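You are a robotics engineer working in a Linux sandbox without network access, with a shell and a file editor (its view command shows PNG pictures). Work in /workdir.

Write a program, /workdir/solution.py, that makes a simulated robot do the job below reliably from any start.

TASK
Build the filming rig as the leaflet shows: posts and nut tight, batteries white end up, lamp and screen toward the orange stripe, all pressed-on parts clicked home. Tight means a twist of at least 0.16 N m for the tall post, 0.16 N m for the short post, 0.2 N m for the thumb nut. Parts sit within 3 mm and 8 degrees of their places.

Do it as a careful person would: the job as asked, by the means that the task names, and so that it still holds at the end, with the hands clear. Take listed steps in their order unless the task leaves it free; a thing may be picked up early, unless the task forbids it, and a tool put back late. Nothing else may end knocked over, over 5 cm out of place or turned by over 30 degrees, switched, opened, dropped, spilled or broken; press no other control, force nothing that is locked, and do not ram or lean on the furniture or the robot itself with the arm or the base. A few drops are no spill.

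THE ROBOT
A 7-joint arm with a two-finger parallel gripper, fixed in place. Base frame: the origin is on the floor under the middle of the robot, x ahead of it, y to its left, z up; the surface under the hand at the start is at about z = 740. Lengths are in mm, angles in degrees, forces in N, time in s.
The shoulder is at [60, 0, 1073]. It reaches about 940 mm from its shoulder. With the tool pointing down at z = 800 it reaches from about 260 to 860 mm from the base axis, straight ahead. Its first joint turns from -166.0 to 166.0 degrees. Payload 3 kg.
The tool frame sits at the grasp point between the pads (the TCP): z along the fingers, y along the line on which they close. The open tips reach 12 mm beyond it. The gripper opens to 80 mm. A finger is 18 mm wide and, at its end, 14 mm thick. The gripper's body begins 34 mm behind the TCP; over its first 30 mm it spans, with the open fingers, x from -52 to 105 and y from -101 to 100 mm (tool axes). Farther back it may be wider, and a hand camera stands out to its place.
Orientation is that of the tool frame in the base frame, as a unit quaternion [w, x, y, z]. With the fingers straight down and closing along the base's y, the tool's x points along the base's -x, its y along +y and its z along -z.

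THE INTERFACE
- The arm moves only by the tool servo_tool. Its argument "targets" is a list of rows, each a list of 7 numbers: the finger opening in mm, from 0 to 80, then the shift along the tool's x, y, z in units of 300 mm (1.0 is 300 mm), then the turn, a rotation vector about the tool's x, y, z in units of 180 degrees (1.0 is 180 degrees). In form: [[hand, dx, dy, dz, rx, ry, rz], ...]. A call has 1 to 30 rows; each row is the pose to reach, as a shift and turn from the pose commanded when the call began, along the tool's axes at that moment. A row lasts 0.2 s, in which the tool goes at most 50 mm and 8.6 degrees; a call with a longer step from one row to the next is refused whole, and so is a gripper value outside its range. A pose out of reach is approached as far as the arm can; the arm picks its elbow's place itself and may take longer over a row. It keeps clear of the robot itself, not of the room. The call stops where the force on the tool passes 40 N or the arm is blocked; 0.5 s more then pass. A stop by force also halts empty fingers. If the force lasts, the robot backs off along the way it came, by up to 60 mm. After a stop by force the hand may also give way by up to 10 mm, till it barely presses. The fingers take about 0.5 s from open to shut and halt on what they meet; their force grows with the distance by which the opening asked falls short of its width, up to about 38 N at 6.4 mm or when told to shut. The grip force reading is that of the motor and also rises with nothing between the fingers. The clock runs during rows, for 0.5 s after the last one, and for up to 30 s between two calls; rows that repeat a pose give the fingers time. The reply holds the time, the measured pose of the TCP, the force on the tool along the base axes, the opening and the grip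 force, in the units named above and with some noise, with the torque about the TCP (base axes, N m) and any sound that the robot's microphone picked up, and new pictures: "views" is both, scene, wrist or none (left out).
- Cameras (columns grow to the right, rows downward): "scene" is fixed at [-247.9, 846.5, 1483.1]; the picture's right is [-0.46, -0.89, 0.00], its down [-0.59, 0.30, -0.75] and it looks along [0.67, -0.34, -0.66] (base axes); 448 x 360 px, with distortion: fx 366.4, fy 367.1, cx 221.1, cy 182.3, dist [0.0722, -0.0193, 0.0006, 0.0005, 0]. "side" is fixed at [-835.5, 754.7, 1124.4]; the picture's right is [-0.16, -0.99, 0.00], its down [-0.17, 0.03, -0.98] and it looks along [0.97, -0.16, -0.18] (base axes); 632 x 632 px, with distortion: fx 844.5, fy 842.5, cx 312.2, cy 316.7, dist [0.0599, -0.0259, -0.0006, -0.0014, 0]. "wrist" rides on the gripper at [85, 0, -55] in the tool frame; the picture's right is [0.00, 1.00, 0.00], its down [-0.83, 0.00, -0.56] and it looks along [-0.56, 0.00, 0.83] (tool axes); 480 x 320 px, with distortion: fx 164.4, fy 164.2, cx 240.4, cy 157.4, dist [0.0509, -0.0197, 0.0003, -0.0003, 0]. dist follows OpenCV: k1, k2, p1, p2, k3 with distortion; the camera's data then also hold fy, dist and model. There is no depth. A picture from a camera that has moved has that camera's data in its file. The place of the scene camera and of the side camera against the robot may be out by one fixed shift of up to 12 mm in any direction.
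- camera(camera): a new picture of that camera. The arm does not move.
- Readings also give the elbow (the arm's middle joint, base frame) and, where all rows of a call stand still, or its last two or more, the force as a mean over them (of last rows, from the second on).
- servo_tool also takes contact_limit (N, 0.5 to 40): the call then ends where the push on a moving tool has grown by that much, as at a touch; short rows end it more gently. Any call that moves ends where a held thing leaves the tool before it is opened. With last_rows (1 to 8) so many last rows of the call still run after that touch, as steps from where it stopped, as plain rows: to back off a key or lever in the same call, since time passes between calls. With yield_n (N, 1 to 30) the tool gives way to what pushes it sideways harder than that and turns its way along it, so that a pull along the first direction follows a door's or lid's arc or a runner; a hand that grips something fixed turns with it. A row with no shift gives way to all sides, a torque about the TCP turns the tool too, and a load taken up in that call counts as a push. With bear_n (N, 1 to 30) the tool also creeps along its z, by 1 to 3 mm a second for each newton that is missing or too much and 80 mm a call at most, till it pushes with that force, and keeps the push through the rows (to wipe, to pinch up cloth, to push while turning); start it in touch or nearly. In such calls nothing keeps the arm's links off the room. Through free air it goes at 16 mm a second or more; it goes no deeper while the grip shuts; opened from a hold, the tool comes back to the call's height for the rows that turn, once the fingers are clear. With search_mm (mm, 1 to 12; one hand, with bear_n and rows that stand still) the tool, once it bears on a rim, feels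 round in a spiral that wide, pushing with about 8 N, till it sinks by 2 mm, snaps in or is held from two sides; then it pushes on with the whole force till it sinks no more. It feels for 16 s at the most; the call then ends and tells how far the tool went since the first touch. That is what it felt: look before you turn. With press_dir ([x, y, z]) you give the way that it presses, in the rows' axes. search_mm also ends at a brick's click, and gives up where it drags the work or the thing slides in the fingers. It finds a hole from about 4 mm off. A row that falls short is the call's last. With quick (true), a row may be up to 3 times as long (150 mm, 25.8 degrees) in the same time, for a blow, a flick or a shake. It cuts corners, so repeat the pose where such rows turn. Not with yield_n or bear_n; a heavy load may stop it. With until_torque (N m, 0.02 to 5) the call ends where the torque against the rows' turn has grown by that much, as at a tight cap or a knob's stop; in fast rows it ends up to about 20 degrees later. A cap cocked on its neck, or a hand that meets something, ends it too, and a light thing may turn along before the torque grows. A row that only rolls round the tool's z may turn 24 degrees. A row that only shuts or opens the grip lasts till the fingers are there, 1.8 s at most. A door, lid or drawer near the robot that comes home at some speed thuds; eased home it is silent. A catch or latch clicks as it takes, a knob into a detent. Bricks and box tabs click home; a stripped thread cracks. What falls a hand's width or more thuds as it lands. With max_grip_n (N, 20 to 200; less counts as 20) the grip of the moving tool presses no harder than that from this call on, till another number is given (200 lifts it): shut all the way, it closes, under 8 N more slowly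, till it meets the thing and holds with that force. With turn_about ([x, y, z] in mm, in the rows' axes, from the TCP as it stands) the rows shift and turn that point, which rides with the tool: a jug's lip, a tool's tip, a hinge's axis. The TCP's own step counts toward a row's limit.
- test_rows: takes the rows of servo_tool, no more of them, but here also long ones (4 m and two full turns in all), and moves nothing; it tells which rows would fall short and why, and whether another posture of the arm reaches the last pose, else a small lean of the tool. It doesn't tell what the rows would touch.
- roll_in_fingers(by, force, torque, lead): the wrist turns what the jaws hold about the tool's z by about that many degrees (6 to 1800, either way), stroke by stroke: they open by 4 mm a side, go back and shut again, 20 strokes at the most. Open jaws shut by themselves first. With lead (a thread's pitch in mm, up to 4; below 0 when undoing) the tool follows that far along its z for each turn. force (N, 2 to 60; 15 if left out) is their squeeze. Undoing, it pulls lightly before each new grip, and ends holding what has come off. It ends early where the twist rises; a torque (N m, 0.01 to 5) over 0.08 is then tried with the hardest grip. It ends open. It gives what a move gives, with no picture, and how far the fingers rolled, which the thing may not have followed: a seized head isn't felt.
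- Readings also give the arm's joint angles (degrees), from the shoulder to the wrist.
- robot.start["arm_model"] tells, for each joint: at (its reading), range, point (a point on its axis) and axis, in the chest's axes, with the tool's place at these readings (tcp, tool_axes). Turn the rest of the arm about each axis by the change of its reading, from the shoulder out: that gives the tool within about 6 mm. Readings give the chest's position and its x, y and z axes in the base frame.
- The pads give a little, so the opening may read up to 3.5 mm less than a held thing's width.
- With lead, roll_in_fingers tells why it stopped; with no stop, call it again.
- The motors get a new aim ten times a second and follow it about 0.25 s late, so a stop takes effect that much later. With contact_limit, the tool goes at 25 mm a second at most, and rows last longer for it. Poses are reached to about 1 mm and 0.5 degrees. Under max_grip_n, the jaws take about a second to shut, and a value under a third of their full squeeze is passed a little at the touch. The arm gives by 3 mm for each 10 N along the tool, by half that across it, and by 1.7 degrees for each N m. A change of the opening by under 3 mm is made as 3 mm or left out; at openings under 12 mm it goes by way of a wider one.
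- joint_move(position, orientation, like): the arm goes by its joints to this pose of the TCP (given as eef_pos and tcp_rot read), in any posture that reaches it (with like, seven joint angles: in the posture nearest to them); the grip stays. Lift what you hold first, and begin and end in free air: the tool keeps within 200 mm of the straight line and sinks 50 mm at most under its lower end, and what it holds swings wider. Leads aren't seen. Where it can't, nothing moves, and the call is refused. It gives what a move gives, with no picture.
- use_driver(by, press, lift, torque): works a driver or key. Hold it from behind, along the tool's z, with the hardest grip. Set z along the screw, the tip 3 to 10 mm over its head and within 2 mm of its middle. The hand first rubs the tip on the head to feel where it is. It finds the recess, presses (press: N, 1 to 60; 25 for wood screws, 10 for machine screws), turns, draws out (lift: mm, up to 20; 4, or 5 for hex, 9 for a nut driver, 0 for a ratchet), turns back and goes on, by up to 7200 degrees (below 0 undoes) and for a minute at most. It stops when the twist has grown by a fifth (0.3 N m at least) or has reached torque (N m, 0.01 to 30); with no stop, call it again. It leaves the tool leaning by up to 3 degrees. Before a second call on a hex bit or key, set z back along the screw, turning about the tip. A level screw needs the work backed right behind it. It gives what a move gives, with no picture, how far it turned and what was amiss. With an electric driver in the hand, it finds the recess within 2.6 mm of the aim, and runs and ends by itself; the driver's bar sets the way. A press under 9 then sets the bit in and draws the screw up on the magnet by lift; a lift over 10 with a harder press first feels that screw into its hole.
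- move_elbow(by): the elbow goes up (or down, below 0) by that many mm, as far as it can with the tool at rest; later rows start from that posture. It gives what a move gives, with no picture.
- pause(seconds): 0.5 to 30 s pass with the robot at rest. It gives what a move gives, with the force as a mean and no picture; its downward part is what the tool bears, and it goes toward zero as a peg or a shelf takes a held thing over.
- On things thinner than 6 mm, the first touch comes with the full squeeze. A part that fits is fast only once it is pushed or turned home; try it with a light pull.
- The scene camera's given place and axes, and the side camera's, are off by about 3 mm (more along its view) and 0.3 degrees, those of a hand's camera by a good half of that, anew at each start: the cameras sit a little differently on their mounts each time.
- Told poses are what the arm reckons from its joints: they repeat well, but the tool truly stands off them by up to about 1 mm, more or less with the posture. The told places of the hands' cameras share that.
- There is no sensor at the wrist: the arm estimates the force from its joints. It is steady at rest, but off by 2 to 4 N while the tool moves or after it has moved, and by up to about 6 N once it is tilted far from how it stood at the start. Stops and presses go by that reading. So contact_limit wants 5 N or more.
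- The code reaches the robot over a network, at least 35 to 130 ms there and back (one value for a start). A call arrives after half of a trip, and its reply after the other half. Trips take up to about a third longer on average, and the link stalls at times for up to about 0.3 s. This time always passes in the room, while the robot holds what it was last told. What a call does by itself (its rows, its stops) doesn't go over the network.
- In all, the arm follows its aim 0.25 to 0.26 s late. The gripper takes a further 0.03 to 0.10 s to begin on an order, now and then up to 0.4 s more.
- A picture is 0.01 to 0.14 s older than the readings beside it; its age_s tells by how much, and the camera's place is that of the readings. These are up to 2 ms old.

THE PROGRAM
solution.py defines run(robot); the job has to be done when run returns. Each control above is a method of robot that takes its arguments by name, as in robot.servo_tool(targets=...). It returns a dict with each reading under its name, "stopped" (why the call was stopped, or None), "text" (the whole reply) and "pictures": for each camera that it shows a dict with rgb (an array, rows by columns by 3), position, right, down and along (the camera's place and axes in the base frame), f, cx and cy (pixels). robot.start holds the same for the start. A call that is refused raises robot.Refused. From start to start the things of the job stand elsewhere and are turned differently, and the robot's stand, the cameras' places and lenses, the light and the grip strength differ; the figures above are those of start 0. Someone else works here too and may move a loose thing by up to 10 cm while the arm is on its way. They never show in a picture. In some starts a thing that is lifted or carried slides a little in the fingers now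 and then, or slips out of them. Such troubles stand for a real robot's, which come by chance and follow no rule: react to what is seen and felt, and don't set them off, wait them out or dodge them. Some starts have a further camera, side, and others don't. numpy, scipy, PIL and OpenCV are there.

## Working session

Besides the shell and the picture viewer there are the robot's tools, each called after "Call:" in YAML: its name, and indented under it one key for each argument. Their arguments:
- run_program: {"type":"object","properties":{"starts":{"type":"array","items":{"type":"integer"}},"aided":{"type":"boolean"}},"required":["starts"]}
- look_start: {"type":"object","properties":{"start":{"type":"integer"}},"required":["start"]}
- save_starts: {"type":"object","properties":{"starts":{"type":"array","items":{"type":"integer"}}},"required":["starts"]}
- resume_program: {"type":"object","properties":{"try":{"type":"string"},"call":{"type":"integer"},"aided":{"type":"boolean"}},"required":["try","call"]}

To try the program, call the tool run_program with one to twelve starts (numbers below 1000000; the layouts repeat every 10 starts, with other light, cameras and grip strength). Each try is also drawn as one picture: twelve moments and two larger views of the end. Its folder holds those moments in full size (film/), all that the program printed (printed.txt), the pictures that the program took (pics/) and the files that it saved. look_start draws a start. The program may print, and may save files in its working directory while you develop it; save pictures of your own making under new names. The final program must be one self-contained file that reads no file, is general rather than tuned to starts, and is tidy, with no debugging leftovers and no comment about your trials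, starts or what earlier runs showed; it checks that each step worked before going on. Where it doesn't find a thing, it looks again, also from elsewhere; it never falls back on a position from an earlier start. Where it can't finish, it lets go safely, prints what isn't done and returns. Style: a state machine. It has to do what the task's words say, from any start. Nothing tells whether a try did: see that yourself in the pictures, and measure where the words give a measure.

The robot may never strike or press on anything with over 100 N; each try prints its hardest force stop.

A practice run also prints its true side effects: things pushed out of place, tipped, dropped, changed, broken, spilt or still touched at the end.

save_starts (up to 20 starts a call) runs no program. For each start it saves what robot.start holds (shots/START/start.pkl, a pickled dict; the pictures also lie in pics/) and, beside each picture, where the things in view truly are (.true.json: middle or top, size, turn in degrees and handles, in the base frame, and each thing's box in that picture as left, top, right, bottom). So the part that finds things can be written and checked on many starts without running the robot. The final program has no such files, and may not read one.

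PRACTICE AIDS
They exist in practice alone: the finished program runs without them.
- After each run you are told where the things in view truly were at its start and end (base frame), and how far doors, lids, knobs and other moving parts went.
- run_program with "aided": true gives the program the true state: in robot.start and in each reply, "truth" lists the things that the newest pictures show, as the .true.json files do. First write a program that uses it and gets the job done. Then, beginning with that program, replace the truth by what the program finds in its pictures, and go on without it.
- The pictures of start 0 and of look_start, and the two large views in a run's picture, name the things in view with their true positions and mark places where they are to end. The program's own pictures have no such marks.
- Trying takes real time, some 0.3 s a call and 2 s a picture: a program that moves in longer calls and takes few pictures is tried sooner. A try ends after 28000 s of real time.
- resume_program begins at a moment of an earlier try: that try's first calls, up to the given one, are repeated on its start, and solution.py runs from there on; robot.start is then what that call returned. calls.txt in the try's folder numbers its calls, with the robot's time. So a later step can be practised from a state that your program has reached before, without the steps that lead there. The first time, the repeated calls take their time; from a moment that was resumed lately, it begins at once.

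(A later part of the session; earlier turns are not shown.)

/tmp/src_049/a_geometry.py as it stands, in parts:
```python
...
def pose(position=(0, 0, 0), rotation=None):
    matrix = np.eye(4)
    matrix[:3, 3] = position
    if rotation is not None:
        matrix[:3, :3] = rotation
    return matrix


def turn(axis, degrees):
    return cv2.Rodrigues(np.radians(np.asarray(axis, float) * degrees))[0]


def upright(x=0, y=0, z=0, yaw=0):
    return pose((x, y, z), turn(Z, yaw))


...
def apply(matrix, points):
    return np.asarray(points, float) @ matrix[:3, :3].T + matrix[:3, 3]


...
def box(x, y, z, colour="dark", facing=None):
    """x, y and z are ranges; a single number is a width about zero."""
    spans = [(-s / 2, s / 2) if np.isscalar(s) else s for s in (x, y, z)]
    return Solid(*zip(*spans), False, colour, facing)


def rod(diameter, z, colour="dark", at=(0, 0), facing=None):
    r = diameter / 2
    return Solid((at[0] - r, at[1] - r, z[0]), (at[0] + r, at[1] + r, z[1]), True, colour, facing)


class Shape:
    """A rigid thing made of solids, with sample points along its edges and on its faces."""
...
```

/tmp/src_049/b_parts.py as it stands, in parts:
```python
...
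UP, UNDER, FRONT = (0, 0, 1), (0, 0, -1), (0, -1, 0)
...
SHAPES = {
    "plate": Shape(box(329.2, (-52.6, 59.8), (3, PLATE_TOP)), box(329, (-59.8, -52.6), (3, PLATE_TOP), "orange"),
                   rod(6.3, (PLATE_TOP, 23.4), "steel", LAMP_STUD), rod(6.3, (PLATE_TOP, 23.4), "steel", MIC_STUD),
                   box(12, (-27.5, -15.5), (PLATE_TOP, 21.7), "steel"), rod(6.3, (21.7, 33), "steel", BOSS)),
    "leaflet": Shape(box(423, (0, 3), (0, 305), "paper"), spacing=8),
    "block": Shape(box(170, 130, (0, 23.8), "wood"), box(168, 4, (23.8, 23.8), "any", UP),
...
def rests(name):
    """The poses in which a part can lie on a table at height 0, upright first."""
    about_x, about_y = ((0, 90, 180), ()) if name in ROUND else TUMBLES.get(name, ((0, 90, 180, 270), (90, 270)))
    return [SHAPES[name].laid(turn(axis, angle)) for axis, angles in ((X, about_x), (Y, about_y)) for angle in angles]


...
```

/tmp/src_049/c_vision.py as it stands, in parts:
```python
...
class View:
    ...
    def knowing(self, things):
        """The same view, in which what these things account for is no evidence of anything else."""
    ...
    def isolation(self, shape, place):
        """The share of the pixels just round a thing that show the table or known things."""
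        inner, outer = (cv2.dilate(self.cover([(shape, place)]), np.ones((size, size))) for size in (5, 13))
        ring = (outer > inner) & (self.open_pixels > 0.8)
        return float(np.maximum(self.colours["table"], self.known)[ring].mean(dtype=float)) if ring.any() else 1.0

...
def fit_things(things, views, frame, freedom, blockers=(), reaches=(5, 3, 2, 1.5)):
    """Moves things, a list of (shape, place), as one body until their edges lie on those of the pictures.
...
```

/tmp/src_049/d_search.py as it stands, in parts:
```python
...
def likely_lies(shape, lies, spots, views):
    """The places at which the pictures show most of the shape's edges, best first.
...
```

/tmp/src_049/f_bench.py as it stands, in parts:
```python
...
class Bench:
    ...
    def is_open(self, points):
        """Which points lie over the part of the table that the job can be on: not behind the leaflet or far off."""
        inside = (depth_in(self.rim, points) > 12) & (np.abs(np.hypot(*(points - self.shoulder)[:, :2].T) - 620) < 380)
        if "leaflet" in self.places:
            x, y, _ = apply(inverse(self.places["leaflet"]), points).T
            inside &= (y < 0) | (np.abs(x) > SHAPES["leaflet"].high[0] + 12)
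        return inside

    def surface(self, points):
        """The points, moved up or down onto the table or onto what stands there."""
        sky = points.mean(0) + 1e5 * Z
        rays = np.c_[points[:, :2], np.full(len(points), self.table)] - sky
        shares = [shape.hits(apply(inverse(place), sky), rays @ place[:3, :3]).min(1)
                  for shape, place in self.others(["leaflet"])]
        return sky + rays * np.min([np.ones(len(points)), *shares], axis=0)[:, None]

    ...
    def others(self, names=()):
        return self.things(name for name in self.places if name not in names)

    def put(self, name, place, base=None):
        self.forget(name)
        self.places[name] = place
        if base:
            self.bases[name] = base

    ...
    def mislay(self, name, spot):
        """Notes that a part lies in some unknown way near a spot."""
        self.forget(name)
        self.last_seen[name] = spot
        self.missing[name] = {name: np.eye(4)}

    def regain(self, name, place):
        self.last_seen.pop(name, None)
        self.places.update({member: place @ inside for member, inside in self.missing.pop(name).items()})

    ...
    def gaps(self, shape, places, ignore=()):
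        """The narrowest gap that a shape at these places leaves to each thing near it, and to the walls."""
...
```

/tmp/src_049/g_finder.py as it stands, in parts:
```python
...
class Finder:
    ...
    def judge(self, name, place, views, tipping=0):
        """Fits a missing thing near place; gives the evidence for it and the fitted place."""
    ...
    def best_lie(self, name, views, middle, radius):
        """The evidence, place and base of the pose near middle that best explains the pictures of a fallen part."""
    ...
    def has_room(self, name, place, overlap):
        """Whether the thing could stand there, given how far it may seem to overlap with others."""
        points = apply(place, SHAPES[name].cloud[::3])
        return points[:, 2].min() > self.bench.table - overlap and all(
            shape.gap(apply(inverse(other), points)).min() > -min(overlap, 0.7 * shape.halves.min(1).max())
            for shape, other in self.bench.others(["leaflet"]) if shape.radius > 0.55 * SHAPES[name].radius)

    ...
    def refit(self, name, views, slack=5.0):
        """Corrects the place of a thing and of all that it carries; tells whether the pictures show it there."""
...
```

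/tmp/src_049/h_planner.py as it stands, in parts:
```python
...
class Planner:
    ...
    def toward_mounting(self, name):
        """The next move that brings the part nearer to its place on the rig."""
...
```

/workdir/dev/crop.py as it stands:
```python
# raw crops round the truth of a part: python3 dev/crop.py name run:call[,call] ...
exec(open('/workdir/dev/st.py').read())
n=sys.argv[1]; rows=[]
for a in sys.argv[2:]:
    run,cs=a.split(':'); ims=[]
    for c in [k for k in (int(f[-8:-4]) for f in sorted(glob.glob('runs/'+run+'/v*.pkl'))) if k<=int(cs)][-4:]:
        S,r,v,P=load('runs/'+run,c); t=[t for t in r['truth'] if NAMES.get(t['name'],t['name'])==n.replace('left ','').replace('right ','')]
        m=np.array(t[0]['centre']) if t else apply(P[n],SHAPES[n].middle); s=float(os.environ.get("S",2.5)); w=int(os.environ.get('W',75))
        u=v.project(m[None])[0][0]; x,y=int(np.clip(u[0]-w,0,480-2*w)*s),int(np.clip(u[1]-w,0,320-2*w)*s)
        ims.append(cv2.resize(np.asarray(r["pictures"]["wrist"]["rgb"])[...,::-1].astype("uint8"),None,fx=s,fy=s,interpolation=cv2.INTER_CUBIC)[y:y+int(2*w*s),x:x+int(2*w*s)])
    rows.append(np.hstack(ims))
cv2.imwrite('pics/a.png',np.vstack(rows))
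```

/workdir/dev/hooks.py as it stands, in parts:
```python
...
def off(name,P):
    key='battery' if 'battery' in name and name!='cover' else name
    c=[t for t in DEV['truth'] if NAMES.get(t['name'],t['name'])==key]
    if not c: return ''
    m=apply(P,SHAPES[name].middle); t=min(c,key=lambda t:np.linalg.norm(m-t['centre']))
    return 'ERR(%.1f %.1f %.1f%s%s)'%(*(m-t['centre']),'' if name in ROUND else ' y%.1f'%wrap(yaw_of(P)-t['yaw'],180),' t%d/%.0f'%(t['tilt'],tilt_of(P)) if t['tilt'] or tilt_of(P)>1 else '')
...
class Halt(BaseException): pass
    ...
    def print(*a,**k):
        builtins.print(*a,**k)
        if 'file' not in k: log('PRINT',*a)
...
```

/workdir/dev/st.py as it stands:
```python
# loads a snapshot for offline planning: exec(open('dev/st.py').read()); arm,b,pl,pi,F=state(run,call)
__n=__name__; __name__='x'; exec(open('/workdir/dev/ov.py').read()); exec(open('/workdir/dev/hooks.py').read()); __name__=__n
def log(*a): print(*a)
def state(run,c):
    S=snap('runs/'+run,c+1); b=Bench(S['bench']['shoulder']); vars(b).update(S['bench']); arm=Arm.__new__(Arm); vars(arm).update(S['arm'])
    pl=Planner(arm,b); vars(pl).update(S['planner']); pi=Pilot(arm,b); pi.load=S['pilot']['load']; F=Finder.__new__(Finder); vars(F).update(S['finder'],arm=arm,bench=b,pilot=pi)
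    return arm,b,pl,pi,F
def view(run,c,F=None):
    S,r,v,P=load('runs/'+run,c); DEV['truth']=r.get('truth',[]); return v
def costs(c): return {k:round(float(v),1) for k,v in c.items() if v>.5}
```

View /workdir/pics/a.png

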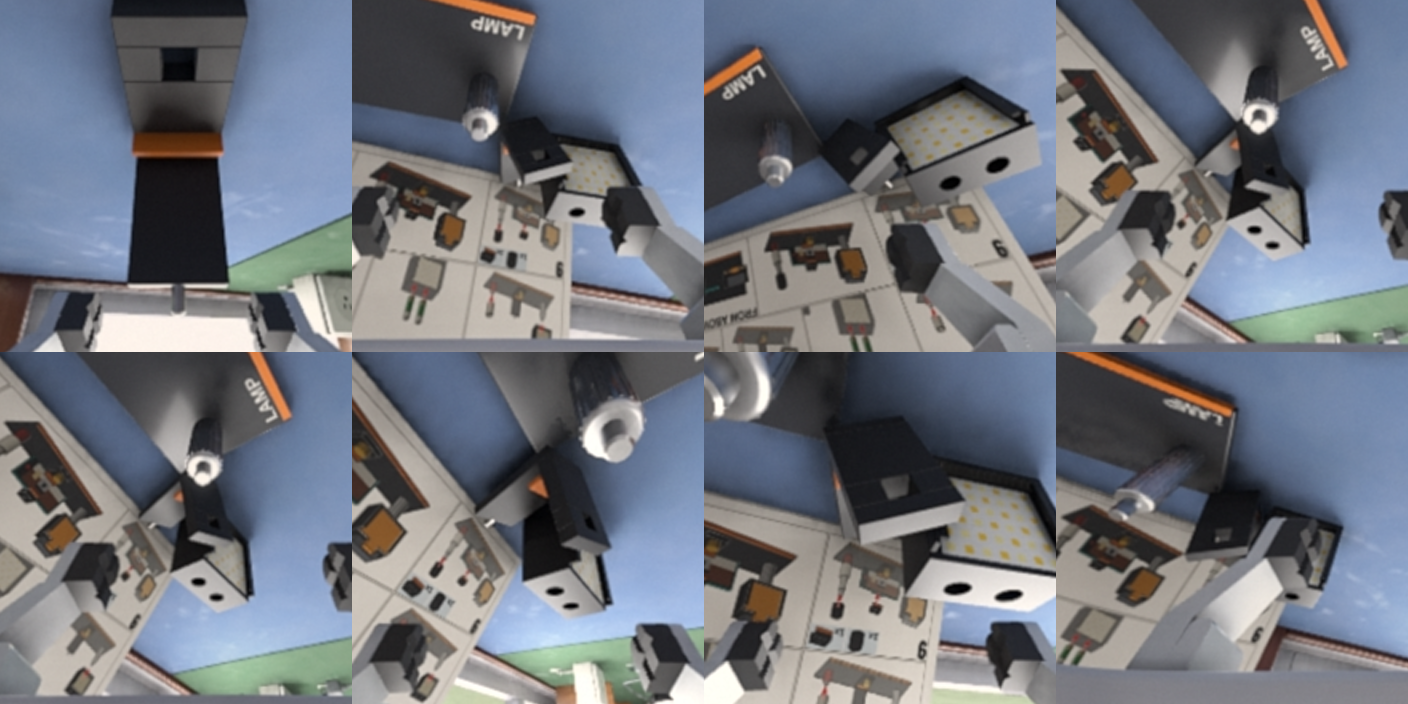

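```bash
cd /workdir; export OMP_NUM_THREADS=1; cat dev/lies.py; sed -n '/def likeness/,/^    def [a-z]/p;/def isolation/,/^    def [a-z]/p' src/c_vision.py; python3 - <<'E'
exec(open('dev/st.py').read())
run='050_start5319'
arm,b,pl,pi,F=state(run,178)
V0=[view(run,c) for c in (174,176,178)]
e,P,_=F.best_lie('cradle',V0,np.array([402,696,b.table]),135)
V=[view(run,c).knowing(b.others()) for c in (180,182)]
print(F.judge('cradle',P,V)[0],[v.isolation(SHAPES['cradle'],P) for v in V], F.has_room('cradle',P,8),F.has_room('cradle',P,4))
shape=SHAPES['cradle']; middle=apply(P,shape.middle); radius=56
print(apply(P,shape.middles[0]), b.surface(apply(P,shape.middles[:1])), b.is_open(apply(P,shape.middles[:1])))
offsets = np.array(list(itertools.product(np.arange(-radius, radius + 1, 4.5), repeat=2)))
spots = b.surface(middle + np.c_[offsets, np.zeros(len(offsets))][np.hypot(*offsets.T) <= radius]); spots=spots[b.is_open(spots)]
rest=rests('cradle')[2]
lies=[upright(yaw=y)@rest for y in range(0,360,12)]
for p in itertools.islice(likely_lies(shape,lies,spots,V),40): print(apply(p,shape.middle).round(),p[:3,2].round(2),F.has_room('cradle',p,8))
print(P[:3,2],middle)
E
```

```text
# re-runs every recorded best_lie offline: python3 dev/lies.py [-v] run-prefixes... [name=part] ; prints evidence, right/wrong
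__name__0=__name__; __name__='x'; exec(open('/workdir/dev/ov.py').read()); exec(open('/workdir/dev/hooks.py').read())
__name__=__name__0; import re,multiprocessing as mp
OUT=[]
def log(*a): OUT.append(' '.join(map(str,a)))
def cases(d):
    L=open(d+'/log.txt').read().split('\n'); vs=sorted(int(f[-8:-4]) for f in glob.glob(d+'/v*.pkl')); prev=0; seen=set()
    for l in L:
        m=re.match(r'#(\d+) (\w+) ?(.*)',l)
        if not m: continue
        c=int(m[1])
        if m[2]=='lie' and c not in seen:
            seen.add(c); n=re.match(r'([a-z ]+?) \d',m[3])[1]; cs=[v for v in vs if prev<v<=c][-4:]
            if len(cs)>1: yield d,n,cs
        if m[2] in('lie','MOVE','held','refit','PRINT','DROP'): prev=c
def work(case):
    d,n,cs=case; S=snap(d,cs[0]); b=Bench(S['bench']['shoulder']); vars(b).update(S['bench'])
    arm=Arm.__new__(Arm); arm.shoulder=b.shoulder; F=Finder.__new__(Finder); vars(F).update(S['finder'],arm=arm,bench=b,pilot=None); F.refuted=[]
    rs=[pickle.load(open('%s/v%04d.pkl'%(d,c),'rb')) for c in cs]; V=[View(r,F.mount,cast_of(d),TINT) for r in rs]; DEV['truth']=[t for r in rs for t in r['truth']]
    A=0; y=0
    for v in V: e=apply(v.tool,CAMERA); u=v.tool[:3,:3]@SIGHT; M=np.eye(3)-np.outer(u,u); A=A+M; y=y+M@e
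    mid=np.linalg.solve(A,y); far=min(np.linalg.norm(mid-v.camera[:3,3]) for v in V)>max(215,1.25*(SHAPES[n].radius+70)+10); radius=135 if far else 25+SHAPES[n].radius/2
    b.mislay(n,mid); OUT.clear(); t=time.time(); e,P,base=F.best_lie(n,V,mid,radius); t=time.time()-t
    key='battery' if 'battery' in n else n; T=[x for x in DEV['truth'] if NAMES.get(x['name'],x['name'])==key]
    T=[x for x in T if key!='battery' or all(np.linalg.norm(apply(p,BATTERY.middle)-x['centre'])>5 for k,p in b.places.items() if 'battery' in k)]
    m=apply(P,SHAPES[n].middle); T=min(T,key=lambda x:np.linalg.norm(m-x['centre']),default=None)
    there=T is not None and np.hypot(*(mid-T['centre'])[:2])<radius+5
    err=np.linalg.norm(m-T['centre']) if T else 999; good=err<7 and abs(tilt_of(P)-T['tilt'])<15
    return d[5:].replace('start',''),cs[-1],n,far,there,good,err,e,t,'%d/%.0f'%(T['tilt'] if T else -1,tilt_of(P)),list(OUT)
if __name__0=='__main__':
    a=sys.argv[1:]; names=[x[5:] for x in a if x.startswith('name=')]; calls=[int(x[2:]) for x in a if x.startswith('c=')]
    C=[c for p in a if p[0]=='0' for d in sorted(glob.glob('runs/'+p+'*')) if os.path.exists(d+'/log.txt') for c in cases(d) if (not names or c[1] in names) and (not calls or c[2][-1] in calls)]
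    R=mp.get_context('fork').Pool(2).map(work,C,1)
    for far in (True,False):
        G=[r for r in R if r[3]==far]; print('SEEK' if far else 'EXAMINE','time %.1f'%np.mean([r[8] for r in G] or [0]))
        print(' true :',' '.join('%s%02d'%(r[2][:3],100*r[7]) for r in sorted(G,key=lambda r:r[7]) if r[5]))
        print(' false:',' '.join('%s%02d%s'%(r[2][:3],100*r[7],'(%s#%d)'%r[:2]*bool(r[7]>.2)) for r in sorted(G,key=lambda r:-r[7]) if not r[4] and not r[5] and r[7]>.1))
        print(' wrong:',' '.join('%s%02d(%s#%d e%.0f t%s)'%(r[2][:3],100*r[7],r[0],r[1],r[6],r[9]) for r in G if r[4] and not r[5]))
    if '-v' in a:
        for r in R: print(r[0],r[1],*r[10])
    def isolation(self, shape, place):
        """The share of the pixels just round a thing that show the table or known things."""
        inner, outer = (cv2.dilate(self.cover([(shape, place)]), np.ones((size, size))) for size in (5, 13))
        ring = (outer > inner) & (self.open_pixels > 0.8)
        return float(np.maximum(self.colours["table"], self.known)[ring].mean(dtype=float)) if ring.any() else 1.0

    def table_share(self, points):
    def likeness(self, shape, lie, spots):
        """How well the picture shows the edges and the colours of a shape with the pose lie, shifted to each spot."""
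        eye, random = apply(inverse(lie), self.camera[:3, 3] - spots.mean(0)), np.random.default_rng(0)

        def copies(points):
            pixels = self.pixels_of(np.eye(4), np.concatenate(apply(lie, points) + spots[:, None]))
            return np.clip(pixels, 0, (self.width - 1, self.height - 1))

        def by_spot(values):
            return values.reshape(len(spots), -1).mean(1)

        points, tangents, clear = shape.outline(eye)
        chosen = random.permutation(np.flatnonzero(clear))[:40]
        starts = copies(points[chosen])
        runs = copies(points[chosen] + tangents[chosen]) - starts
        edges = self.along(self.ridges, starts, runs) * self.novelty(starts, runs)
        points, colours = shape.faces
        clear = ~shape.hides(eye, points, 0.05)
        fits = [self.at(self.colours[colour], copies(random.permutation(points[clear & (colours == colour)])[:10]))
                for colour in set(colours[clear])]
        return by_spot(edges), np.mean([by_spot(fit) for fit in fits], axis=0)

    def match_edges(self, shape, place, reach, blockers=()):
lie cradle 2773 (402 696 r135) 0.11 0.00 0.07 0.07 0.00 0.00 0.03 0.00 0.06 0.07 0.08 0.06 0.07 0.00 0.00 0.06 0.00 0.06 0.05 0.04 0.37 0.08 0.00 0.06 0.00 0.00 0.06 0.00 0.05 0.00 0.00 0.08 0.06 0.11 0.04 0.00 0.06 0.08 0.12 0.00 0.03 => 0.37 up(0.31 -0.95 -0.01) at(417 795 780)  ERR(-0.9 0.3 -0.9 y-17.5 t90/90)
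0.0 [0.8015886198343902, 0.7708608165700385] True True
[399.94965611 757.43454365 780.34514295] [[399.94965611 757.43454365 739.38827582]] [ True]
[414. 800. 775.] [ 0.41  0.91 -0.  ] True
[396. 822. 784.] [ 0.41  0.91 -0.  ] False
[419. 793. 775.] [ 0.21  0.98 -0.  ] True
[382. 800. 775.] [-0.59  0.81 -0.  ] True
[376. 872. 775.] [-0.41  0.91 -0.  ] False
[428. 834. 775.] [ 0.21  0.98 -0.  ] False
[424. 816. 775.] [ 0.21  0.98 -0.  ] True
[367. 822. 784.] [-0.41  0.91 -0.  ] False
[407. 808. 775.] [-0.74  0.67 -0.  ] True
[405. 813. 775.] [ 0.41  0.91 -0.  ] False
[349. 840. 784.] [-0.41  0.91 -0.  ] False
[370. 846. 775.] [-0.87  0.5  -0.  ] False
[409. 872. 775.] [ 0.41  0.91 -0.  ] False
[450. 854. 775.] [ 0.41  0.91 -0.  ] True
[385. 831. 775.] [-0.41  0.91 -0.  ] False
[368. 809. 775.] [-0.59  0.81 -0.  ] False
[382. 836. 784.] [ 0.41  0.91 -0.  ] False
[402. 819. 775.] [-0.87  0.5  -0.  ] True
[375. 864. 775.] [-0.87  0.5  -0.  ] True
[459. 867. 775.] [ 0.41  0.91 -0.  ] True
[407. 782. 786.] [-0.41  0.91 -0.  ] False
[418. 827. 775.] [ 0.41  0.91 -0.  ] False
[389. 824. 775.] [-0.95  0.31 -0.  ] True
[414. 782. 775.] [ 0.41  0.91 -0.  ] True
[393. 817. 775.] [-0.74  0.67 -0.  ] True
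[441. 876. 775.] [ 0.41  0.91 -0.  ] True
[455. 793. 775.] [ 0.95  0.31 -0.  ] True
[407. 755. 775.] [-0.41 -0.91 -0.  ] False
[416. 876. 775.] [-0.41  0.91 -0.  ] True
[391. 786. 775.] [-0.59  0.81 -0.  ] True
[385. 847. 775.] [-0.95  0.31 -0.  ] True
[416. 858. 775.] [-0.41  0.91 -0.  ] True
[416. 782. 775.] [-0.41 -0.91 -0.  ] True
[396. 774. 784.] [ 0.74 -0.67 -0.  ] False
[460. 823. 775.] [ 0.87  0.5  -0.  ] True
[402. 805. 775.] [ 0.87  0.5  -0.  ] False
[376. 791. 775.] [-0.41  0.91 -0.  ] True
[349. 822. 775.] [-0.41  0.91 -0.  ] False
[446. 811. 775.] [ 0.95  0.31 -0.  ] False
[423. 881. 775.] [ 0.41  0.91 -0.  ] True
[ 0.41245442  0.91095284 -0.00680224] [417.08713722 795.28463426 780.06250979]
```

```bash
cd /workdir; export OMP_NUM_THREADS=1; python3 - <<'E'
exec(open('dev/st.py').read())
run='050_start5319'
arm,b,pl,pi,F=state(run,178)
V0=[view(run,c) for c in (174,176,178)]
e,P,_=F.best_lie('cradle',V0,np.array([402,696,b.table]),135)
V=[view(run,c) for c in (180,182)]
b.put('cradle',P); print(b.gaps(SHAPES['cradle'],[P],['cradle'])); print(off('lamp',b.places['lamp']))
F.refit('lamp',V); print(b.gaps(SHAPES['cradle'],[P],['cradle']))
middle=apply(P,SHAPES['cradle'].middle); b.mislay('cradle',middle)
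for k in range(2): e,P2,_=F.best_lie('cradle',V,middle,56)
print(F.judge('cradle',P,[v.knowing(b.others()) for v in V],10)[0])
b.regain('cradle',P2); t=time.time()
m=pl.toward_mounting('cradle'); print(time.time()-t, m and (m.kind,m.name,m.grip,costs(m.costs)))
E
```

```text
lie cradle 2773 (402 696 r135) 0.11 0.00 0.07 0.07 0.00 0.00 0.03 0.00 0.06 0.07 0.08 0.06 0.07 0.00 0.00 0.06 0.00 0.06 0.05 0.04 0.37 0.08 0.00 0.06 0.00 0.00 0.06 0.00 0.05 0.00 0.00 0.08 0.06 0.11 0.04 0.00 0.06 0.08 0.12 0.00 0.03 => 0.37 up(0.31 -0.95 -0.01) at(417 795 780)  ERR(-0.9 0.3 -0.9 y-17.5 t90/90)
{'wall': np.float64(222.07133207321306), 'plate': np.float64(0.14133603102349923), 'leaflet': np.float64(-0.7414791782928631), 'lamp': np.float64(-2.8026873536940347), 'tall post': np.float64(25.0)}
ERR(1.7 -6.5 -0.0 y-1.9)
refit lamp s0.82 n635 c0.81 d(-2.5 6.7 -0.0|0.0 -0.0 2.3) ERR(-0.8 0.2 -0.0 y0.4)
{'wall': np.float64(222.07133207321306), 'plate': np.float64(0.14133603102349923), 'leaflet': np.float64(-0.7414791782928631), 'lamp': np.float64(1.0260065680425754), 'tall post': np.float64(25.0)}
lie cradle 452 (417 795 r56) 0.00 0.06 0.06 0.00 0.00 0.00 0.06 0.00 0.07 0.06 0.00 0.06 0.04 0.05 0.03 0.04 0.00 0.06 0.00 0.00 0.35 0.08 0.09 0.00 0.05 0.03 0.04 0.02 0.00 0.00 0.04 0.00 0.06 0.08 0.05 0.02 0.11 0.00 0.03 0.00 => 0.35 up(0.31 -0.95 -0.01) at(417 796 780)  ERR(-1.5 1.4 -1.3 y-17.0 t90/90)
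lie cradle 452 (417 795 r56) 0.00 0.06 0.06 0.00 0.00 0.00 0.06 0.00 0.07 0.06 0.00 0.06 0.04 0.05 0.03 0.04 0.00 0.06 0.00 0.00 0.35 0.08 0.09 0.00 0.05 0.03 0.04 0.02 0.00 0.00 0.04 0.00 0.06 0.08 0.05 0.02 0.11 0.00 0.03 0.00 => 0.35 up(0.31 -0.95 -0.01) at(417 796 780)  ERR(-1.5 1.4 -1.3 y-17.0 t90/90)
0.49321897497248995
0.5393483638763428 (<Kind.TURN: 'turn upright'>, 'cradle', Grip(point=(0, -25, 6), width=44, across='x', force=200, squash=3.5, clearance=13), {'grip': 6.2, 'turns': 35.0, 'lean': 8.5})
```

```bash
cd /workdir; export OMP_NUM_THREADS=1; awk -F'[# ]' '$2>=295 && $2<=430' runs/050_start5316/log.txt | cut -c1-210; cat dev/ed.py
```

```text
#295 gripped 7.3 [ 0.2 -0.3 -0.2] [-1.  1.  0.]
#296 slid stopped in row 8: the held thing left the tool; the commanded pose is now the measured one [ 0. -0. -0.] 0.0
#303 refit lamp s0.23 n932 c0.47 d(0.2 2.0 0.0|0.0 -0.0 -0.5) ERR(-8.9 -8.5 2.0 y0.5)
#309 search lamp 0.38:0.17 0.10 0.09 0.38 0.04 0.03 0.07 0.10 0.02 0.08 0.04 0.04 0.05 0.03 0.03 0.11 0.09 0.03 0.00 0.03 0.07 0.07 0.06 0.06 0.06 0.07 0.05 0.01 0.05 0.13 0.02 0.06 0.04 0.02 0.03 0.08 ERR(-0.2
#309 == PLAN lamp real 568s sim 982
#309 PRINT lamp, plan: no way to go on was found
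#309 == RECOVER lamp real 568s sim 982
#313 refit plate s0.65 n1701 c0.84 d(0.2 -0.2 -0.0|0.0 -0.0 0.0) ERR(-0.7 -0.9 2.4 y0.1)
#319 lie lamp 476 (369 769 r55) 0.41 0.30 0.14 0.14 0.00 0.00 0.00 0.13 0.06 0.08 0.16 0.00 0.00 0.00 0.04 0.41 0.27 0.07 0.10 0.05 0.05 0.00 0.00 0.09 0.06 0.08 0.05 0.00 0.15 0.17 0.07 0.08 0.00 0.06 0.06 0.0
#319 == PLAN lamp real 604s sim 1003
#319 MOVE TURN lamp (38, 0.2, 14) lean 135 {'grip': 5, 'turns': 35, 'lean': 15}
#321 refit lamp s0.86 n43 c0.89 d(0.2 -0.3 0.0|0.0 -0.0 0.0) ERR(-0.1 -0.5 2.0 y48.0 t0/180)
#324 gripped 47.2 [0.  0.3 0.3] [1. 2. 0.]
#327 held lamp s0.99 n71 c1.00 d(-2.3 0.4 2.3|0.0 0.2 -0.0) s0 0.89 c0 1.00 w47.2 ERR(-0.7 -1.3 3.2 y4.9 t86/90) ERR(-1.1 -1.4 0.0 y4.9 t86/90)
#345 lie lamp 476 (77 519 r55) 0.14 0.05 0.06 0.04 0.06 0.07 0.02 0.05 0.17 0.07 0.08 0.05 0.03 0.02 0.03 0.02 0.29 0.22 0.15 0.06 0.39 0.20 0.19 0.09 => 0.39 up(1.00 -0.00 -0.00) at(78 521 783)  ERR(-0.6 -0.1 
#345 == PLAN lamp real 693s sim 1074
#345 MOVE TURN lamp (38, 0.2, 38) lean 60 {'grip': 3, 'strain': 2, 'lean': 15}
#347 refit lamp s0.77 n230 c0.99 d(0.7 -0.9 0.0|0.0 0.0 -0.4) ERR(0.3 -0.9 1.3 y58.7 t90/90)
#353 gripped 47.2 [ 0.4 -0.   0.2] [-0.  0.  1.]
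#357 held lamp s0.86 n147 c0.71 d(2.0 1.1 -1.2|0.4 0.0 -0.1) s0 0.83 c0 0.75 w47.2 ERR(0.6 1.2 -1.2 y-0.2) ERR(-0.3 1.2 1.2 y0.1)
#374 lie lamp 476 (79 499 r55) 0.45 0.20 0.13 0.16 0.06 0.12 0.09 0.10 0.32 0.30 0.07 0.06 0.06 0.04 0.04 0.03 0.22 0.12 0.10 0.06 0.14 0.17 0.08 0.06 => 0.45 up(-0.00 -0.00 1.00) at(80 498 779)  ERR(-0.3 -0.6 
#374 == PLAN lamp real 763s sim 1152
#374 MOVE MOUNT lamp (0, 4.3, 56) lean 0 {'roll': 2}
#376 refit lamp s0.75 n229 c0.95 d(0.9 0.0 -0.0|0.0 0.0 -0.2) ERR(0.6 -0.5 2.0 y0.2)
#382 gripped 40.0 [-0.1 -0.6  0.6] [-1.  2.  0.]
#384 PRINT lamp, carry: the arm was stopped on its way: stopped in row 7: the held thing left the tool; the commanded pose is now the measured one
#384 == RECOVER lamp real 773s sim 1187
#387 == PLAN lamp real 774s sim 1191
#395 lie lamp 2734 (114 530 r135) 0.04 0.03 0.05 0.04 0.00 0.59 0.56 0.21 0.13 0.00 0.07 0.04 0.04 0.03 0.18 0.19 0.13 0.10 0.00 0.00 0.00 0.09 0.07 0.03 0.06 0.09 0.06 0.03 0.03 => 0.59 up(-0.00 1.00 -0.00) at
#403 lie lamp 476 (160 516 r55) 0.04 0.03 0.03 0.02 0.00 0.46 0.41 0.18 0.17 0.00 0.00 0.00 0.00 0.03 0.03 0.03 0.03 0.15 0.16 0.09 0.08 0.00 0.00 0.00 0.00 0.04 0.06 0.03 0.03 0.00 0.01 0.07 0.06 0.04 0.04 0.0
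#403 MOVE TURN lamp (0, 4, 37.6) lean 90 {'turns': 35, 'strain': 3, 'itself': 8, 'lean': 15}
#405 refit lamp s0.88 n155 c0.70 d(-0.1 0.4 0.0|-0.0 -0.0 0.1) ERR(-0.5 0.6 1.2 y-0.4 t90/90)
#411 gripped 74.8 [-0.1 -0.3  0.1] [-0.  0. -0.]
#414 held lamp s0.86 n76 c0.96 d(0.2 0.3 0.6|-0.1 -0.0 0.1) s0 0.86 c0 0.96 w74.8 ERR(1.4 0.8 0.9 y-28.1 t90/90) ERR(0.8 0.8 0.9 y-28.2 t90/90)
def sub(p,*pairs):
    p='/workdir/src/'+p; s=open(p).read()
    for a,b in zip(pairs[::2],pairs[1::2]):
        assert a in s,(p,a); s=s.replace(a,b)
    open(p,'w').write(s)
def between(p,a,b,new):
    p='/workdir/src/'+p; s=open(p).read(); i=s.index(a); j=s.index(b,i) if b else len(s); open(p,'w').write(s[:i]+new+s[j:])
```

```bash
cd /workdir; export OMP_NUM_THREADS=1; awk -F'[# ]' '$2<=296' runs/050_start5316/log.txt | grep -v "wound\|search" | cut -c1-170 | tail -32; grep "^#319 lie\|^#309 search" runs/050_start5316/log.txt | sed 's/.*\(=>\|ERR\)/\1/'; W=100 S=1.7 python3 dev/crop.py lamp 050_start5316:309 050_start5316:319
```

```text
#105 == PLAN short post real 265s sim 315
#105 MOVE MOUNT short post (0, 0, 23) lean 0 {}
#107 refit short post s0.55 n169 c0.86 d(0.6 -0.0 -0.0|-0.0 0.0 -0.0) ERR(0.1 -0.4 1.3)
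#113 gripped 25.1 [0.5 0.2 0.6] [0. 0. 1.]
#116 held short post s0.53 n77 c0.97 d(0.4 0.4 -0.7|0.0 0.1 -0.0) s0 0.51 c0 0.97 w25.1 ERR(0.6 -0.0 1.5) ERR(0.0 0.0 2.2)
#116 refit plate s0.66 n231 c0.75 d(-0.2 0.2 0.0|-0.0 0.0 0.0) ERR(-0.3 -0.7 2.4 y0.3)
#119 lowered [ 0.4 -0.5  1. ] [-1. -2.  4.]
#157 refit plate s0.61 n880 c0.76 d(-0.8 0.1 0.0|0.0 0.0 -0.1) ERR(-1.1 -0.6 2.4 y0.2)
#157 CHECK short post s0.58 n273 c0.89 d(0.1 0.5 -1.3|0.0 0.0 0.0) ERR(-0.4 -0.2 0.2)
#157 == PLAN cradle real 346s sim 509
#157 MOVE MOUNT cradle (0, 32.3, 72) lean 8 {'reach': 2, 'lean': 3}
#159 refit cradle s0.80 n292 c0.83 d(0.9 0.4 -0.0|-0.0 -0.0 -0.2) ERR(0.0 0.4 1.1 y0.3)
#165 gripped 43.7 [ 0.8 -0.4  0.1] [-2.  0.  1.]
#168 held cradle s0.69 n254 c0.93 d(0.4 0.2 -0.3|-0.0 0.4 0.2) s0 0.69 c0 0.93 w43.7 ERR(1.0 0.1 0.8 y-0.2) ERR(0.4 -0.1 1.2 y-0.4)
#168 refit plate s0.65 n589 c0.86 d(0.4 0.2 -0.0|0.0 0.0 -0.1) ERR(-0.6 -0.4 2.4 y0.2)
#173 lowered [-0.4  0.5  0.5] [ 1. -0.  3.]
#179 refit plate s0.68 n1412 c0.88 d(-0.5 0.4 -0.0|-0.0 -0.0 -0.0) ERR(-1.2 -0.1 2.4 y0.1)
#179 CHECK cradle s0.68 n615 c0.84 d(-0.3 -0.1 -0.4|0.0 -0.0 -0.5) ERR(-0.9 0.5 0.9 y-0.3)
#179 == PLAN nut real 363s sim 544
#179 MOVE MOUNT nut (0, 0, 17.5) lean 0 {}
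#181 refit nut s0.68 n129 c0.82 d(0.1 -0.3 0.0|0.0 0.0 0.0) ERR(-0.0 -0.3 1.5)
#187 gripped 23.8 [ 0.2 -0.2  0.2] [0. 1. 2.]
#190 held nut s0.78 n49 c0.70 d(-0.4 0.7 -1.4|0.0 0.1 -0.0) s0 0.73 c0 0.69 w23.8 ERR(1.3 0.5 0.9) ERR(1.1 -0.3 2.3)
#190 refit plate s0.52 n622 c0.89 d(0.1 -1.0 0.0|-0.0 0.0 0.2) ERR(-1.0 -1.1 2.4 y0.3)
#196 lowered [-0.2 -1.1  5.1] [-1.  1.  3.]
#287 refit plate s0.61 n1898 c0.82 d(-0.8 0.4 -0.0|0.0 -0.0 -0.2) ERR(-0.9 -0.7 2.4 y0.1)
#287 CHECK nut s0.63 n206 c0.59 d(0.5 0.5 -1.5|0.0 0.0 0.0) ERR(0.2 -0.4 0.3)
#287 == PLAN lamp real 547s sim 948
#287 MOVE DRAG lamp (38.3, -32.5, 55) lean 15 {'lean': 3, 'way': 8}
#289 refit lamp s0.70 n399 c0.82 d(0.3 0.6 0.0|-0.0 0.0 -0.3) ERR(-0.5 0.4 2.0 y0.1)
#295 gripped 7.3 [ 0.2 -0.3 -0.2] [-1.  1.  0.]
#296 slid stopped in row 8: the held thing left the tool; the commanded pose is now the measured one [ 0. -0. -0.] 0.0
ERR(-0.2 -0.3 2.0 y0.2)
ERR(-0.2 -0.2 2.0 y48.0 t0/180)
```

View /workdir/pics/a.png

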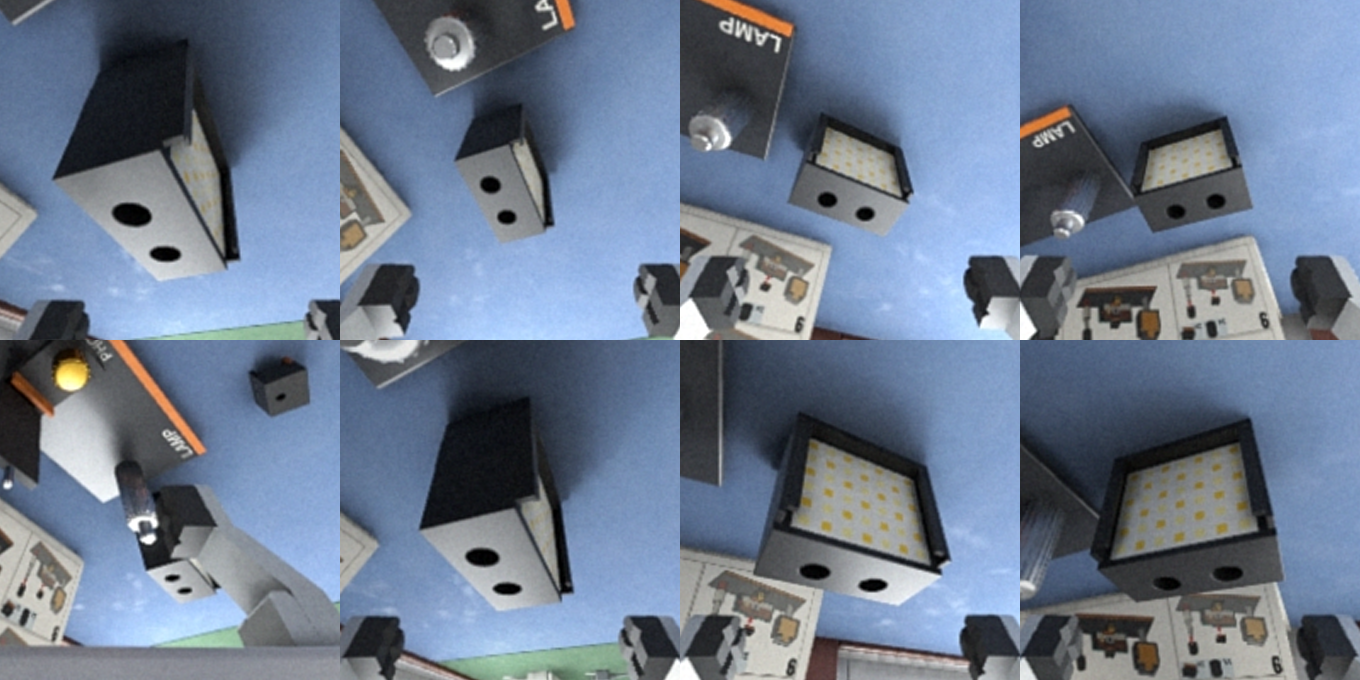

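```bash
cd /workdir; export OMP_NUM_THREADS=1; W=100 S=1.7 python3 dev/crop.py lamp 050_start5316:345 050_start5316:403; cat src/c_vision.py | sed -n '/^class Fit/,$p' | head -120; grep -h "MOVE.* lamp" runs/0{40,42,43,48,50}_start*[0-9]/log.txt | awk '{$1=""; print}' | cut -d'{' -f1 | sort | uniq -c | sort -rn | head -20
```

```text
class Fit:
    motion: np.ndarray  # takes the assumed places to the fitted ones
    support: float  # the share of the visible edges that the pictures confirm
    seen: float  # how many edge points were in sight
    colour: float  # how well the faces show their colours

    @property
    def evidence(self):
        return self.support * self.colour * min(self.seen / 15, 1)


def each_with_others(things, blockers):
    """The shape and place of each thing, with all that may hide it."""
    return [(shape, place, [*blockers, *things[:k], *things[k + 1:]]) for k, (shape, place) in enumerate(things)]


def fit_things(things, views, frame, freedom, blockers=(), reaches=(5, 3, 2, 1.5)):
    """Moves things, a list of (shape, place), as one body until their edges lie on those of the pictures.

    freedom is how far they may be off in the shifts and turns of frame.
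    """
    total, freedom = np.zeros(6), np.array(freedom, float)
    for reach in reaches:
        moved = frame @ twist(total)
        standing = [(shape, moved @ inverse(frame) @ place) for shape, place in things]
        matches = [view.match_edges(shape, place, reach, others)
                   for view in views for shape, place, others in each_with_others(standing, blockers)]
        points, slopes, offsets, weights = (np.concatenate(column) for column in zip(*matches))
        if not weights[:, 1].any():
            return Fit(np.eye(4), 0, 0, 0)
        slopes = twist_slopes(points, slopes, pose(moved[:3, 3], frame[:3, :3]))
        step = robust_solve(slopes, offsets, weights[:, 0], freedom, total, 0.3 * reach)
        total += step
    confirmed, seen = weights[np.abs(offsets - slopes @ step) < 0.8, 0].sum(), weights[:, 1].sum()
    return Fit(frame @ twist(total) @ inverse(frame), confirmed / seen, seen, colour_match(standing, views, blockers))


def best_fit(things, views, frame, freedom, blockers, starts, reaches=(3, 2, 1.5)):
    """The best of the fits that begin at these shifts and turns of frame."""
    fits = []
    for start in starts:
        motion = frame @ twist(np.array(start, float)) @ inverse(frame)
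        moved = [(shape, motion @ place) for shape, place in things]
        fit = fit_things(moved, views, motion @ frame, freedom, blockers, reaches)
        fits.append(replace(fit, motion=fit.motion @ motion))
    return max(fits, key=lambda fit: fit.evidence)


def colour_match(things, views, blockers=(), colour=None):
    """How well the pictures show the things' own colours, or the given one, on their faces; from 0 to 1."""
    found = {}
    for view, (shape, place, others) in itertools.product(views, each_with_others(things, blockers)):
        points, colours = shape.faces
        pixels, visible = view.project(apply(place, points), others)
        visible[visible] = ~shape.hides(apply(inverse(place), view.camera[:3, 3]), points[visible], 0.05)
        for own in set(colours[visible]) - {"any"}:
            found.setdefault(own, []).extend(view.at(view.colours[colour or own], pixels[visible & (colours == own)]))
    weights = np.sqrt([len(fits) for fits in found.values()])
    return float(np.average([np.mean(fits) for fits in found.values()], weights=weights)) if found else 0.0


def calibrate(views, things, blockers=()):
    """Finds the camera's true mount and the table's height along with the places of things that stand on it.

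    things is a list of (shape, place). The views get the mount; it is returned with the new places.
    """
    freedom = np.r_[3, 3, 3, 0.25, 0.25, 0.25, 10, np.tile((10, 10, 10), len(things))]
    total, told = np.zeros(len(freedom)), views[0].mount
    for reach in (5, 4, 3, 2, 1.5, 1.5, None):
        mount = told @ twist(total[:6])
        places = [shifted(upright(*place[:3, 3], yaw) @ pose(rotation=place[:3, :3]), (x, y, total[6]))
                  for (_, place), (x, y, yaw) in zip(things, total[7:].reshape(-1, 3))]
        for view in views:
            view.mount = mount
        if reach is None:
            return mount, places
        rows, standing = [], each_with_others([(shape, place) for (shape, _), place in zip(things, places)], blockers)
        for view, (k, (shape, place, others)) in itertools.product(views, enumerate(standing)):
            points, slopes, offsets, weights = view.match_edges(shape, place, reach, others)
            own, row = twist_slopes(points, slopes, pose(place[:3, 3])), np.zeros((len(points), len(freedom)))
            row[:, :6], row[:, 6] = -twist_slopes(points, slopes, view.camera), own[:, 2]
            row[:, 7 + 3 * k:10 + 3 * k] = own[:, (0, 1, 5)]
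            rows.append((row, offsets, weights[:, 0]))
        total += robust_solve(*(np.concatenate(column) for column in zip(*rows)), freedom, total, 0.3 * reach)
     45  MOVE MOUNT lamp (0, 4.3, 56) lean 0 
     11  MOVE DRAG lamp (-38.3, -32.5, 55) lean 30 
      7  MOVE DRAG lamp (38.3, -32.5, 55) lean 15 
      4  MOVE DRAG lamp (38.3, -32.5, 55) lean 30 
      4  MOVE DRAG lamp (-38.3, -32.5, 55) lean 54 
      3  MOVE DRAG lamp (38.3, -32.5, 55) lean 22 
      3  MOVE DRAG lamp (-38.3, -32.5, 55) lean 46 
      2  MOVE DRAG lamp (-38.3, -32.5, 55) lean 38 
      1  MOVE TURN lamp (38, 0.2, 38) lean 60 
      1  MOVE TURN lamp (38, 0.2, 14) lean 135 
      1  MOVE TURN lamp (0, 4, 37.6) lean 90 
      1  MOVE TURN lamp (0, 14, 37.6) lean 90 
      1  MOVE TURN lamp (-38, 0.2, 38) lean 67 
      1  MOVE TURN lamp (-38, 0.2, 38) lean 53 
      1  MOVE DRAG lamp (38.3, -32.5, 55) lean 54 
      1  MOVE DRAG lamp (-38.3, -32.5, 55) lean 22 
```

View /workdir/pics/a.png

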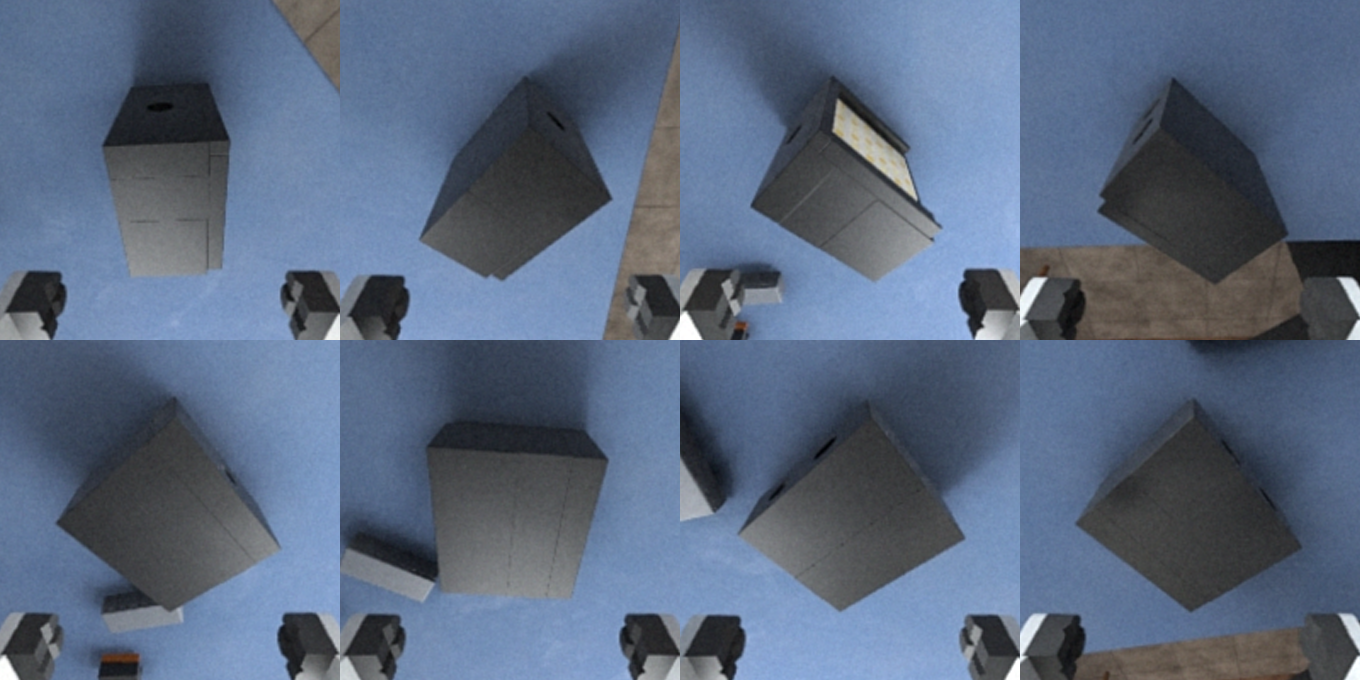

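```bash
cd /workdir; export OMP_NUM_THREADS=1; cat > /tmp/t1.py <<'E'
exec(open('dev/st.py').read())
run='050_start5316'
def lamp(top=75,hole=None,ledge=8.5,hy=4.3,white=(8.8,71)):
    extra=[rod(hole,(0,0),at=(0,hy),facing=UNDER)] if hole else []
    return Shape(box(83.7, (-15.9, 24), (0, 75.2)), box(69.6, (-23.6, -15.9), (0, ledge)),
                  box((34.8, 41.85), (-23.6, -15.9), (0, top)), box((-41.85, -34.8), (-23.6, -15.9), (0, top)),
                  box(69.4, (-15.9, -15.9), white, "white", FRONT),
                  rod(15.2, (75.2, 75.2), at=(16, 8), facing=UP), rod(15.2, (75.2, 75.2), at=(-16, 8), facing=UP),*extra)
sets=[]
for c,cs in ((319,(315,317,319)),(345,(339,341,343,345)),(374,(368,370,372,374)),(403,(397,399,401,403))):
    arm,b,pl,pi,F=state(run,c); cs=[k for k in cs if os.path.exists('runs/%s/v%04d.pkl'%(run,k))]
    V=[view(run,k) for k in cs]; P=b.places['lamp']
    flip=pose((0,0,75.2),turn(Y,180))
    if c==319: P=P@flip
    sets.append((V,P,b.others(['lamp'])))
def score(S):
    out=[]
    for V,P,O in sets:
        for Q in (P,P@flip):
            f=fit_things([(S,Q)],V,pose(apply(Q,S.middle)),(5,5,0,0,0,5),O,(3,2,1.5)); out.append('%.3f*%.2f'%(f.support,f.colour))
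        out.append('|')
    return ' '.join(out)
for kw in [dict(),*[dict(top=t) for t in (68,69,70,71,72,73)],*[dict(top=71,hole=h) for h in (11,12,13,14)],*[dict(top=71,hole=13,ledge=l) for l in (5,6,7,10)],*[dict(top=71,hole=13,white=w) for w in ((6,71),(8.8,69),(8.8,73),(7,72))]]: print(kw,'\n   ',score(lamp(**kw)))
E
python3 /tmp/t1.py
```

```text
{} 
    0.604*0.71 0.790*0.75 | 0.774*0.90 0.706*0.72 | 0.765*0.71 0.533*0.66 | 0.629*0.80 0.614*0.73 |
{'top': 68} 
    0.576*0.70 0.779*0.74 | 0.788*0.92 0.683*0.72 | 0.772*0.71 0.513*0.66 | 0.637*0.81 0.601*0.73 |
{'top': 69} 
    0.578*0.70 0.781*0.74 | 0.788*0.92 0.686*0.72 | 0.775*0.71 0.519*0.66 | 0.645*0.81 0.607*0.72 |
{'top': 70} 
    0.582*0.70 0.782*0.75 | 0.795*0.92 0.683*0.73 | 0.777*0.71 0.529*0.65 | 0.643*0.81 0.603*0.73 |
{'top': 71} 
    0.570*0.71 0.783*0.74 | 0.802*0.91 0.687*0.73 | 0.776*0.71 0.532*0.65 | 0.644*0.81 0.604*0.74 |
{'top': 72} 
    0.566*0.70 0.785*0.75 | 0.798*0.90 0.687*0.74 | 0.770*0.72 0.531*0.65 | 0.646*0.82 0.606*0.73 |
{'top': 73} 
    0.564*0.71 0.786*0.75 | 0.787*0.91 0.687*0.72 | 0.767*0.71 0.526*0.66 | 0.640*0.81 0.608*0.73 |
{'top': 71, 'hole': 11} 
    0.570*0.71 0.727*0.73 | 0.802*0.91 0.676*0.74 | 0.776*0.71 0.505*0.68 | 0.641*0.81 0.590*0.75 |
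{'top': 71, 'hole': 12} 
    0.570*0.71 0.719*0.73 | 0.802*0.91 0.675*0.74 | 0.776*0.71 0.502*0.68 | 0.640*0.81 0.586*0.75 |
{'top': 71, 'hole': 13} 
    0.570*0.71 0.721*0.73 | 0.802*0.91 0.673*0.74 | 0.776*0.71 0.500*0.68 | 0.638*0.81 0.584*0.75 |
{'top': 71, 'hole': 14} 
    0.570*0.71 0.716*0.73 | 0.802*0.91 0.677*0.74 | 0.776*0.71 0.496*0.68 | 0.643*0.81 0.584*0.75 |
{'top': 71, 'hole': 13, 'ledge': 5} 
    0.570*0.71 0.721*0.73 | 0.802*0.91 0.673*0.73 | 0.796*0.71 0.500*0.69 | 0.638*0.81 0.584*0.75 |
{'top': 71, 'hole': 13, 'ledge': 6} 
    0.570*0.71 0.721*0.73 | 0.802*0.91 0.673*0.73 | 0.818*0.71 0.507*0.69 | 0.638*0.81 0.584*0.74 |
{'top': 71, 'hole': 13, 'ledge': 7} 
    0.570*0.71 0.721*0.73 | 0.802*0.91 0.673*0.72 | 0.790*0.71 0.493*0.69 | 0.638*0.81 0.584*0.75 |
{'top': 71, 'hole': 13, 'ledge': 10} 
    0.570*0.71 0.721*0.73 | 0.802*0.91 0.673*0.75 | 0.780*0.70 0.503*0.68 | 0.638*0.81 0.584*0.75 |
{'top': 71, 'hole': 13, 'white': (6, 71)} 
    0.570*0.71 0.721*0.73 | 0.802*0.91 0.673*0.74 | 0.765*0.71 0.498*0.69 | 0.638*0.81 0.584*0.75 |
{'top': 71, 'hole': 13, 'white': (8.8, 69)} 
    0.570*0.71 0.721*0.73 | 0.802*0.91 0.673*0.74 | 0.771*0.72 0.570*0.68 | 0.638*0.81 0.584*0.75 |
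{'top': 71, 'hole': 13, 'white': (8.8, 73)} 
    0.570*0.71 0.721*0.73 | 0.802*0.91 0.673*0.74 | 0.718*0.70 0.498*0.67 | 0.638*0.81 0.584*0.75 |
{'top': 71, 'hole': 13, 'white': (7, 72)} 
    0.570*0.71 0.721*0.73 | 0.802*0.91 0.673*0.74 | 0.762*0.71 0.494*0.68 | 0.638*0.81 0.584*0.75 |
```

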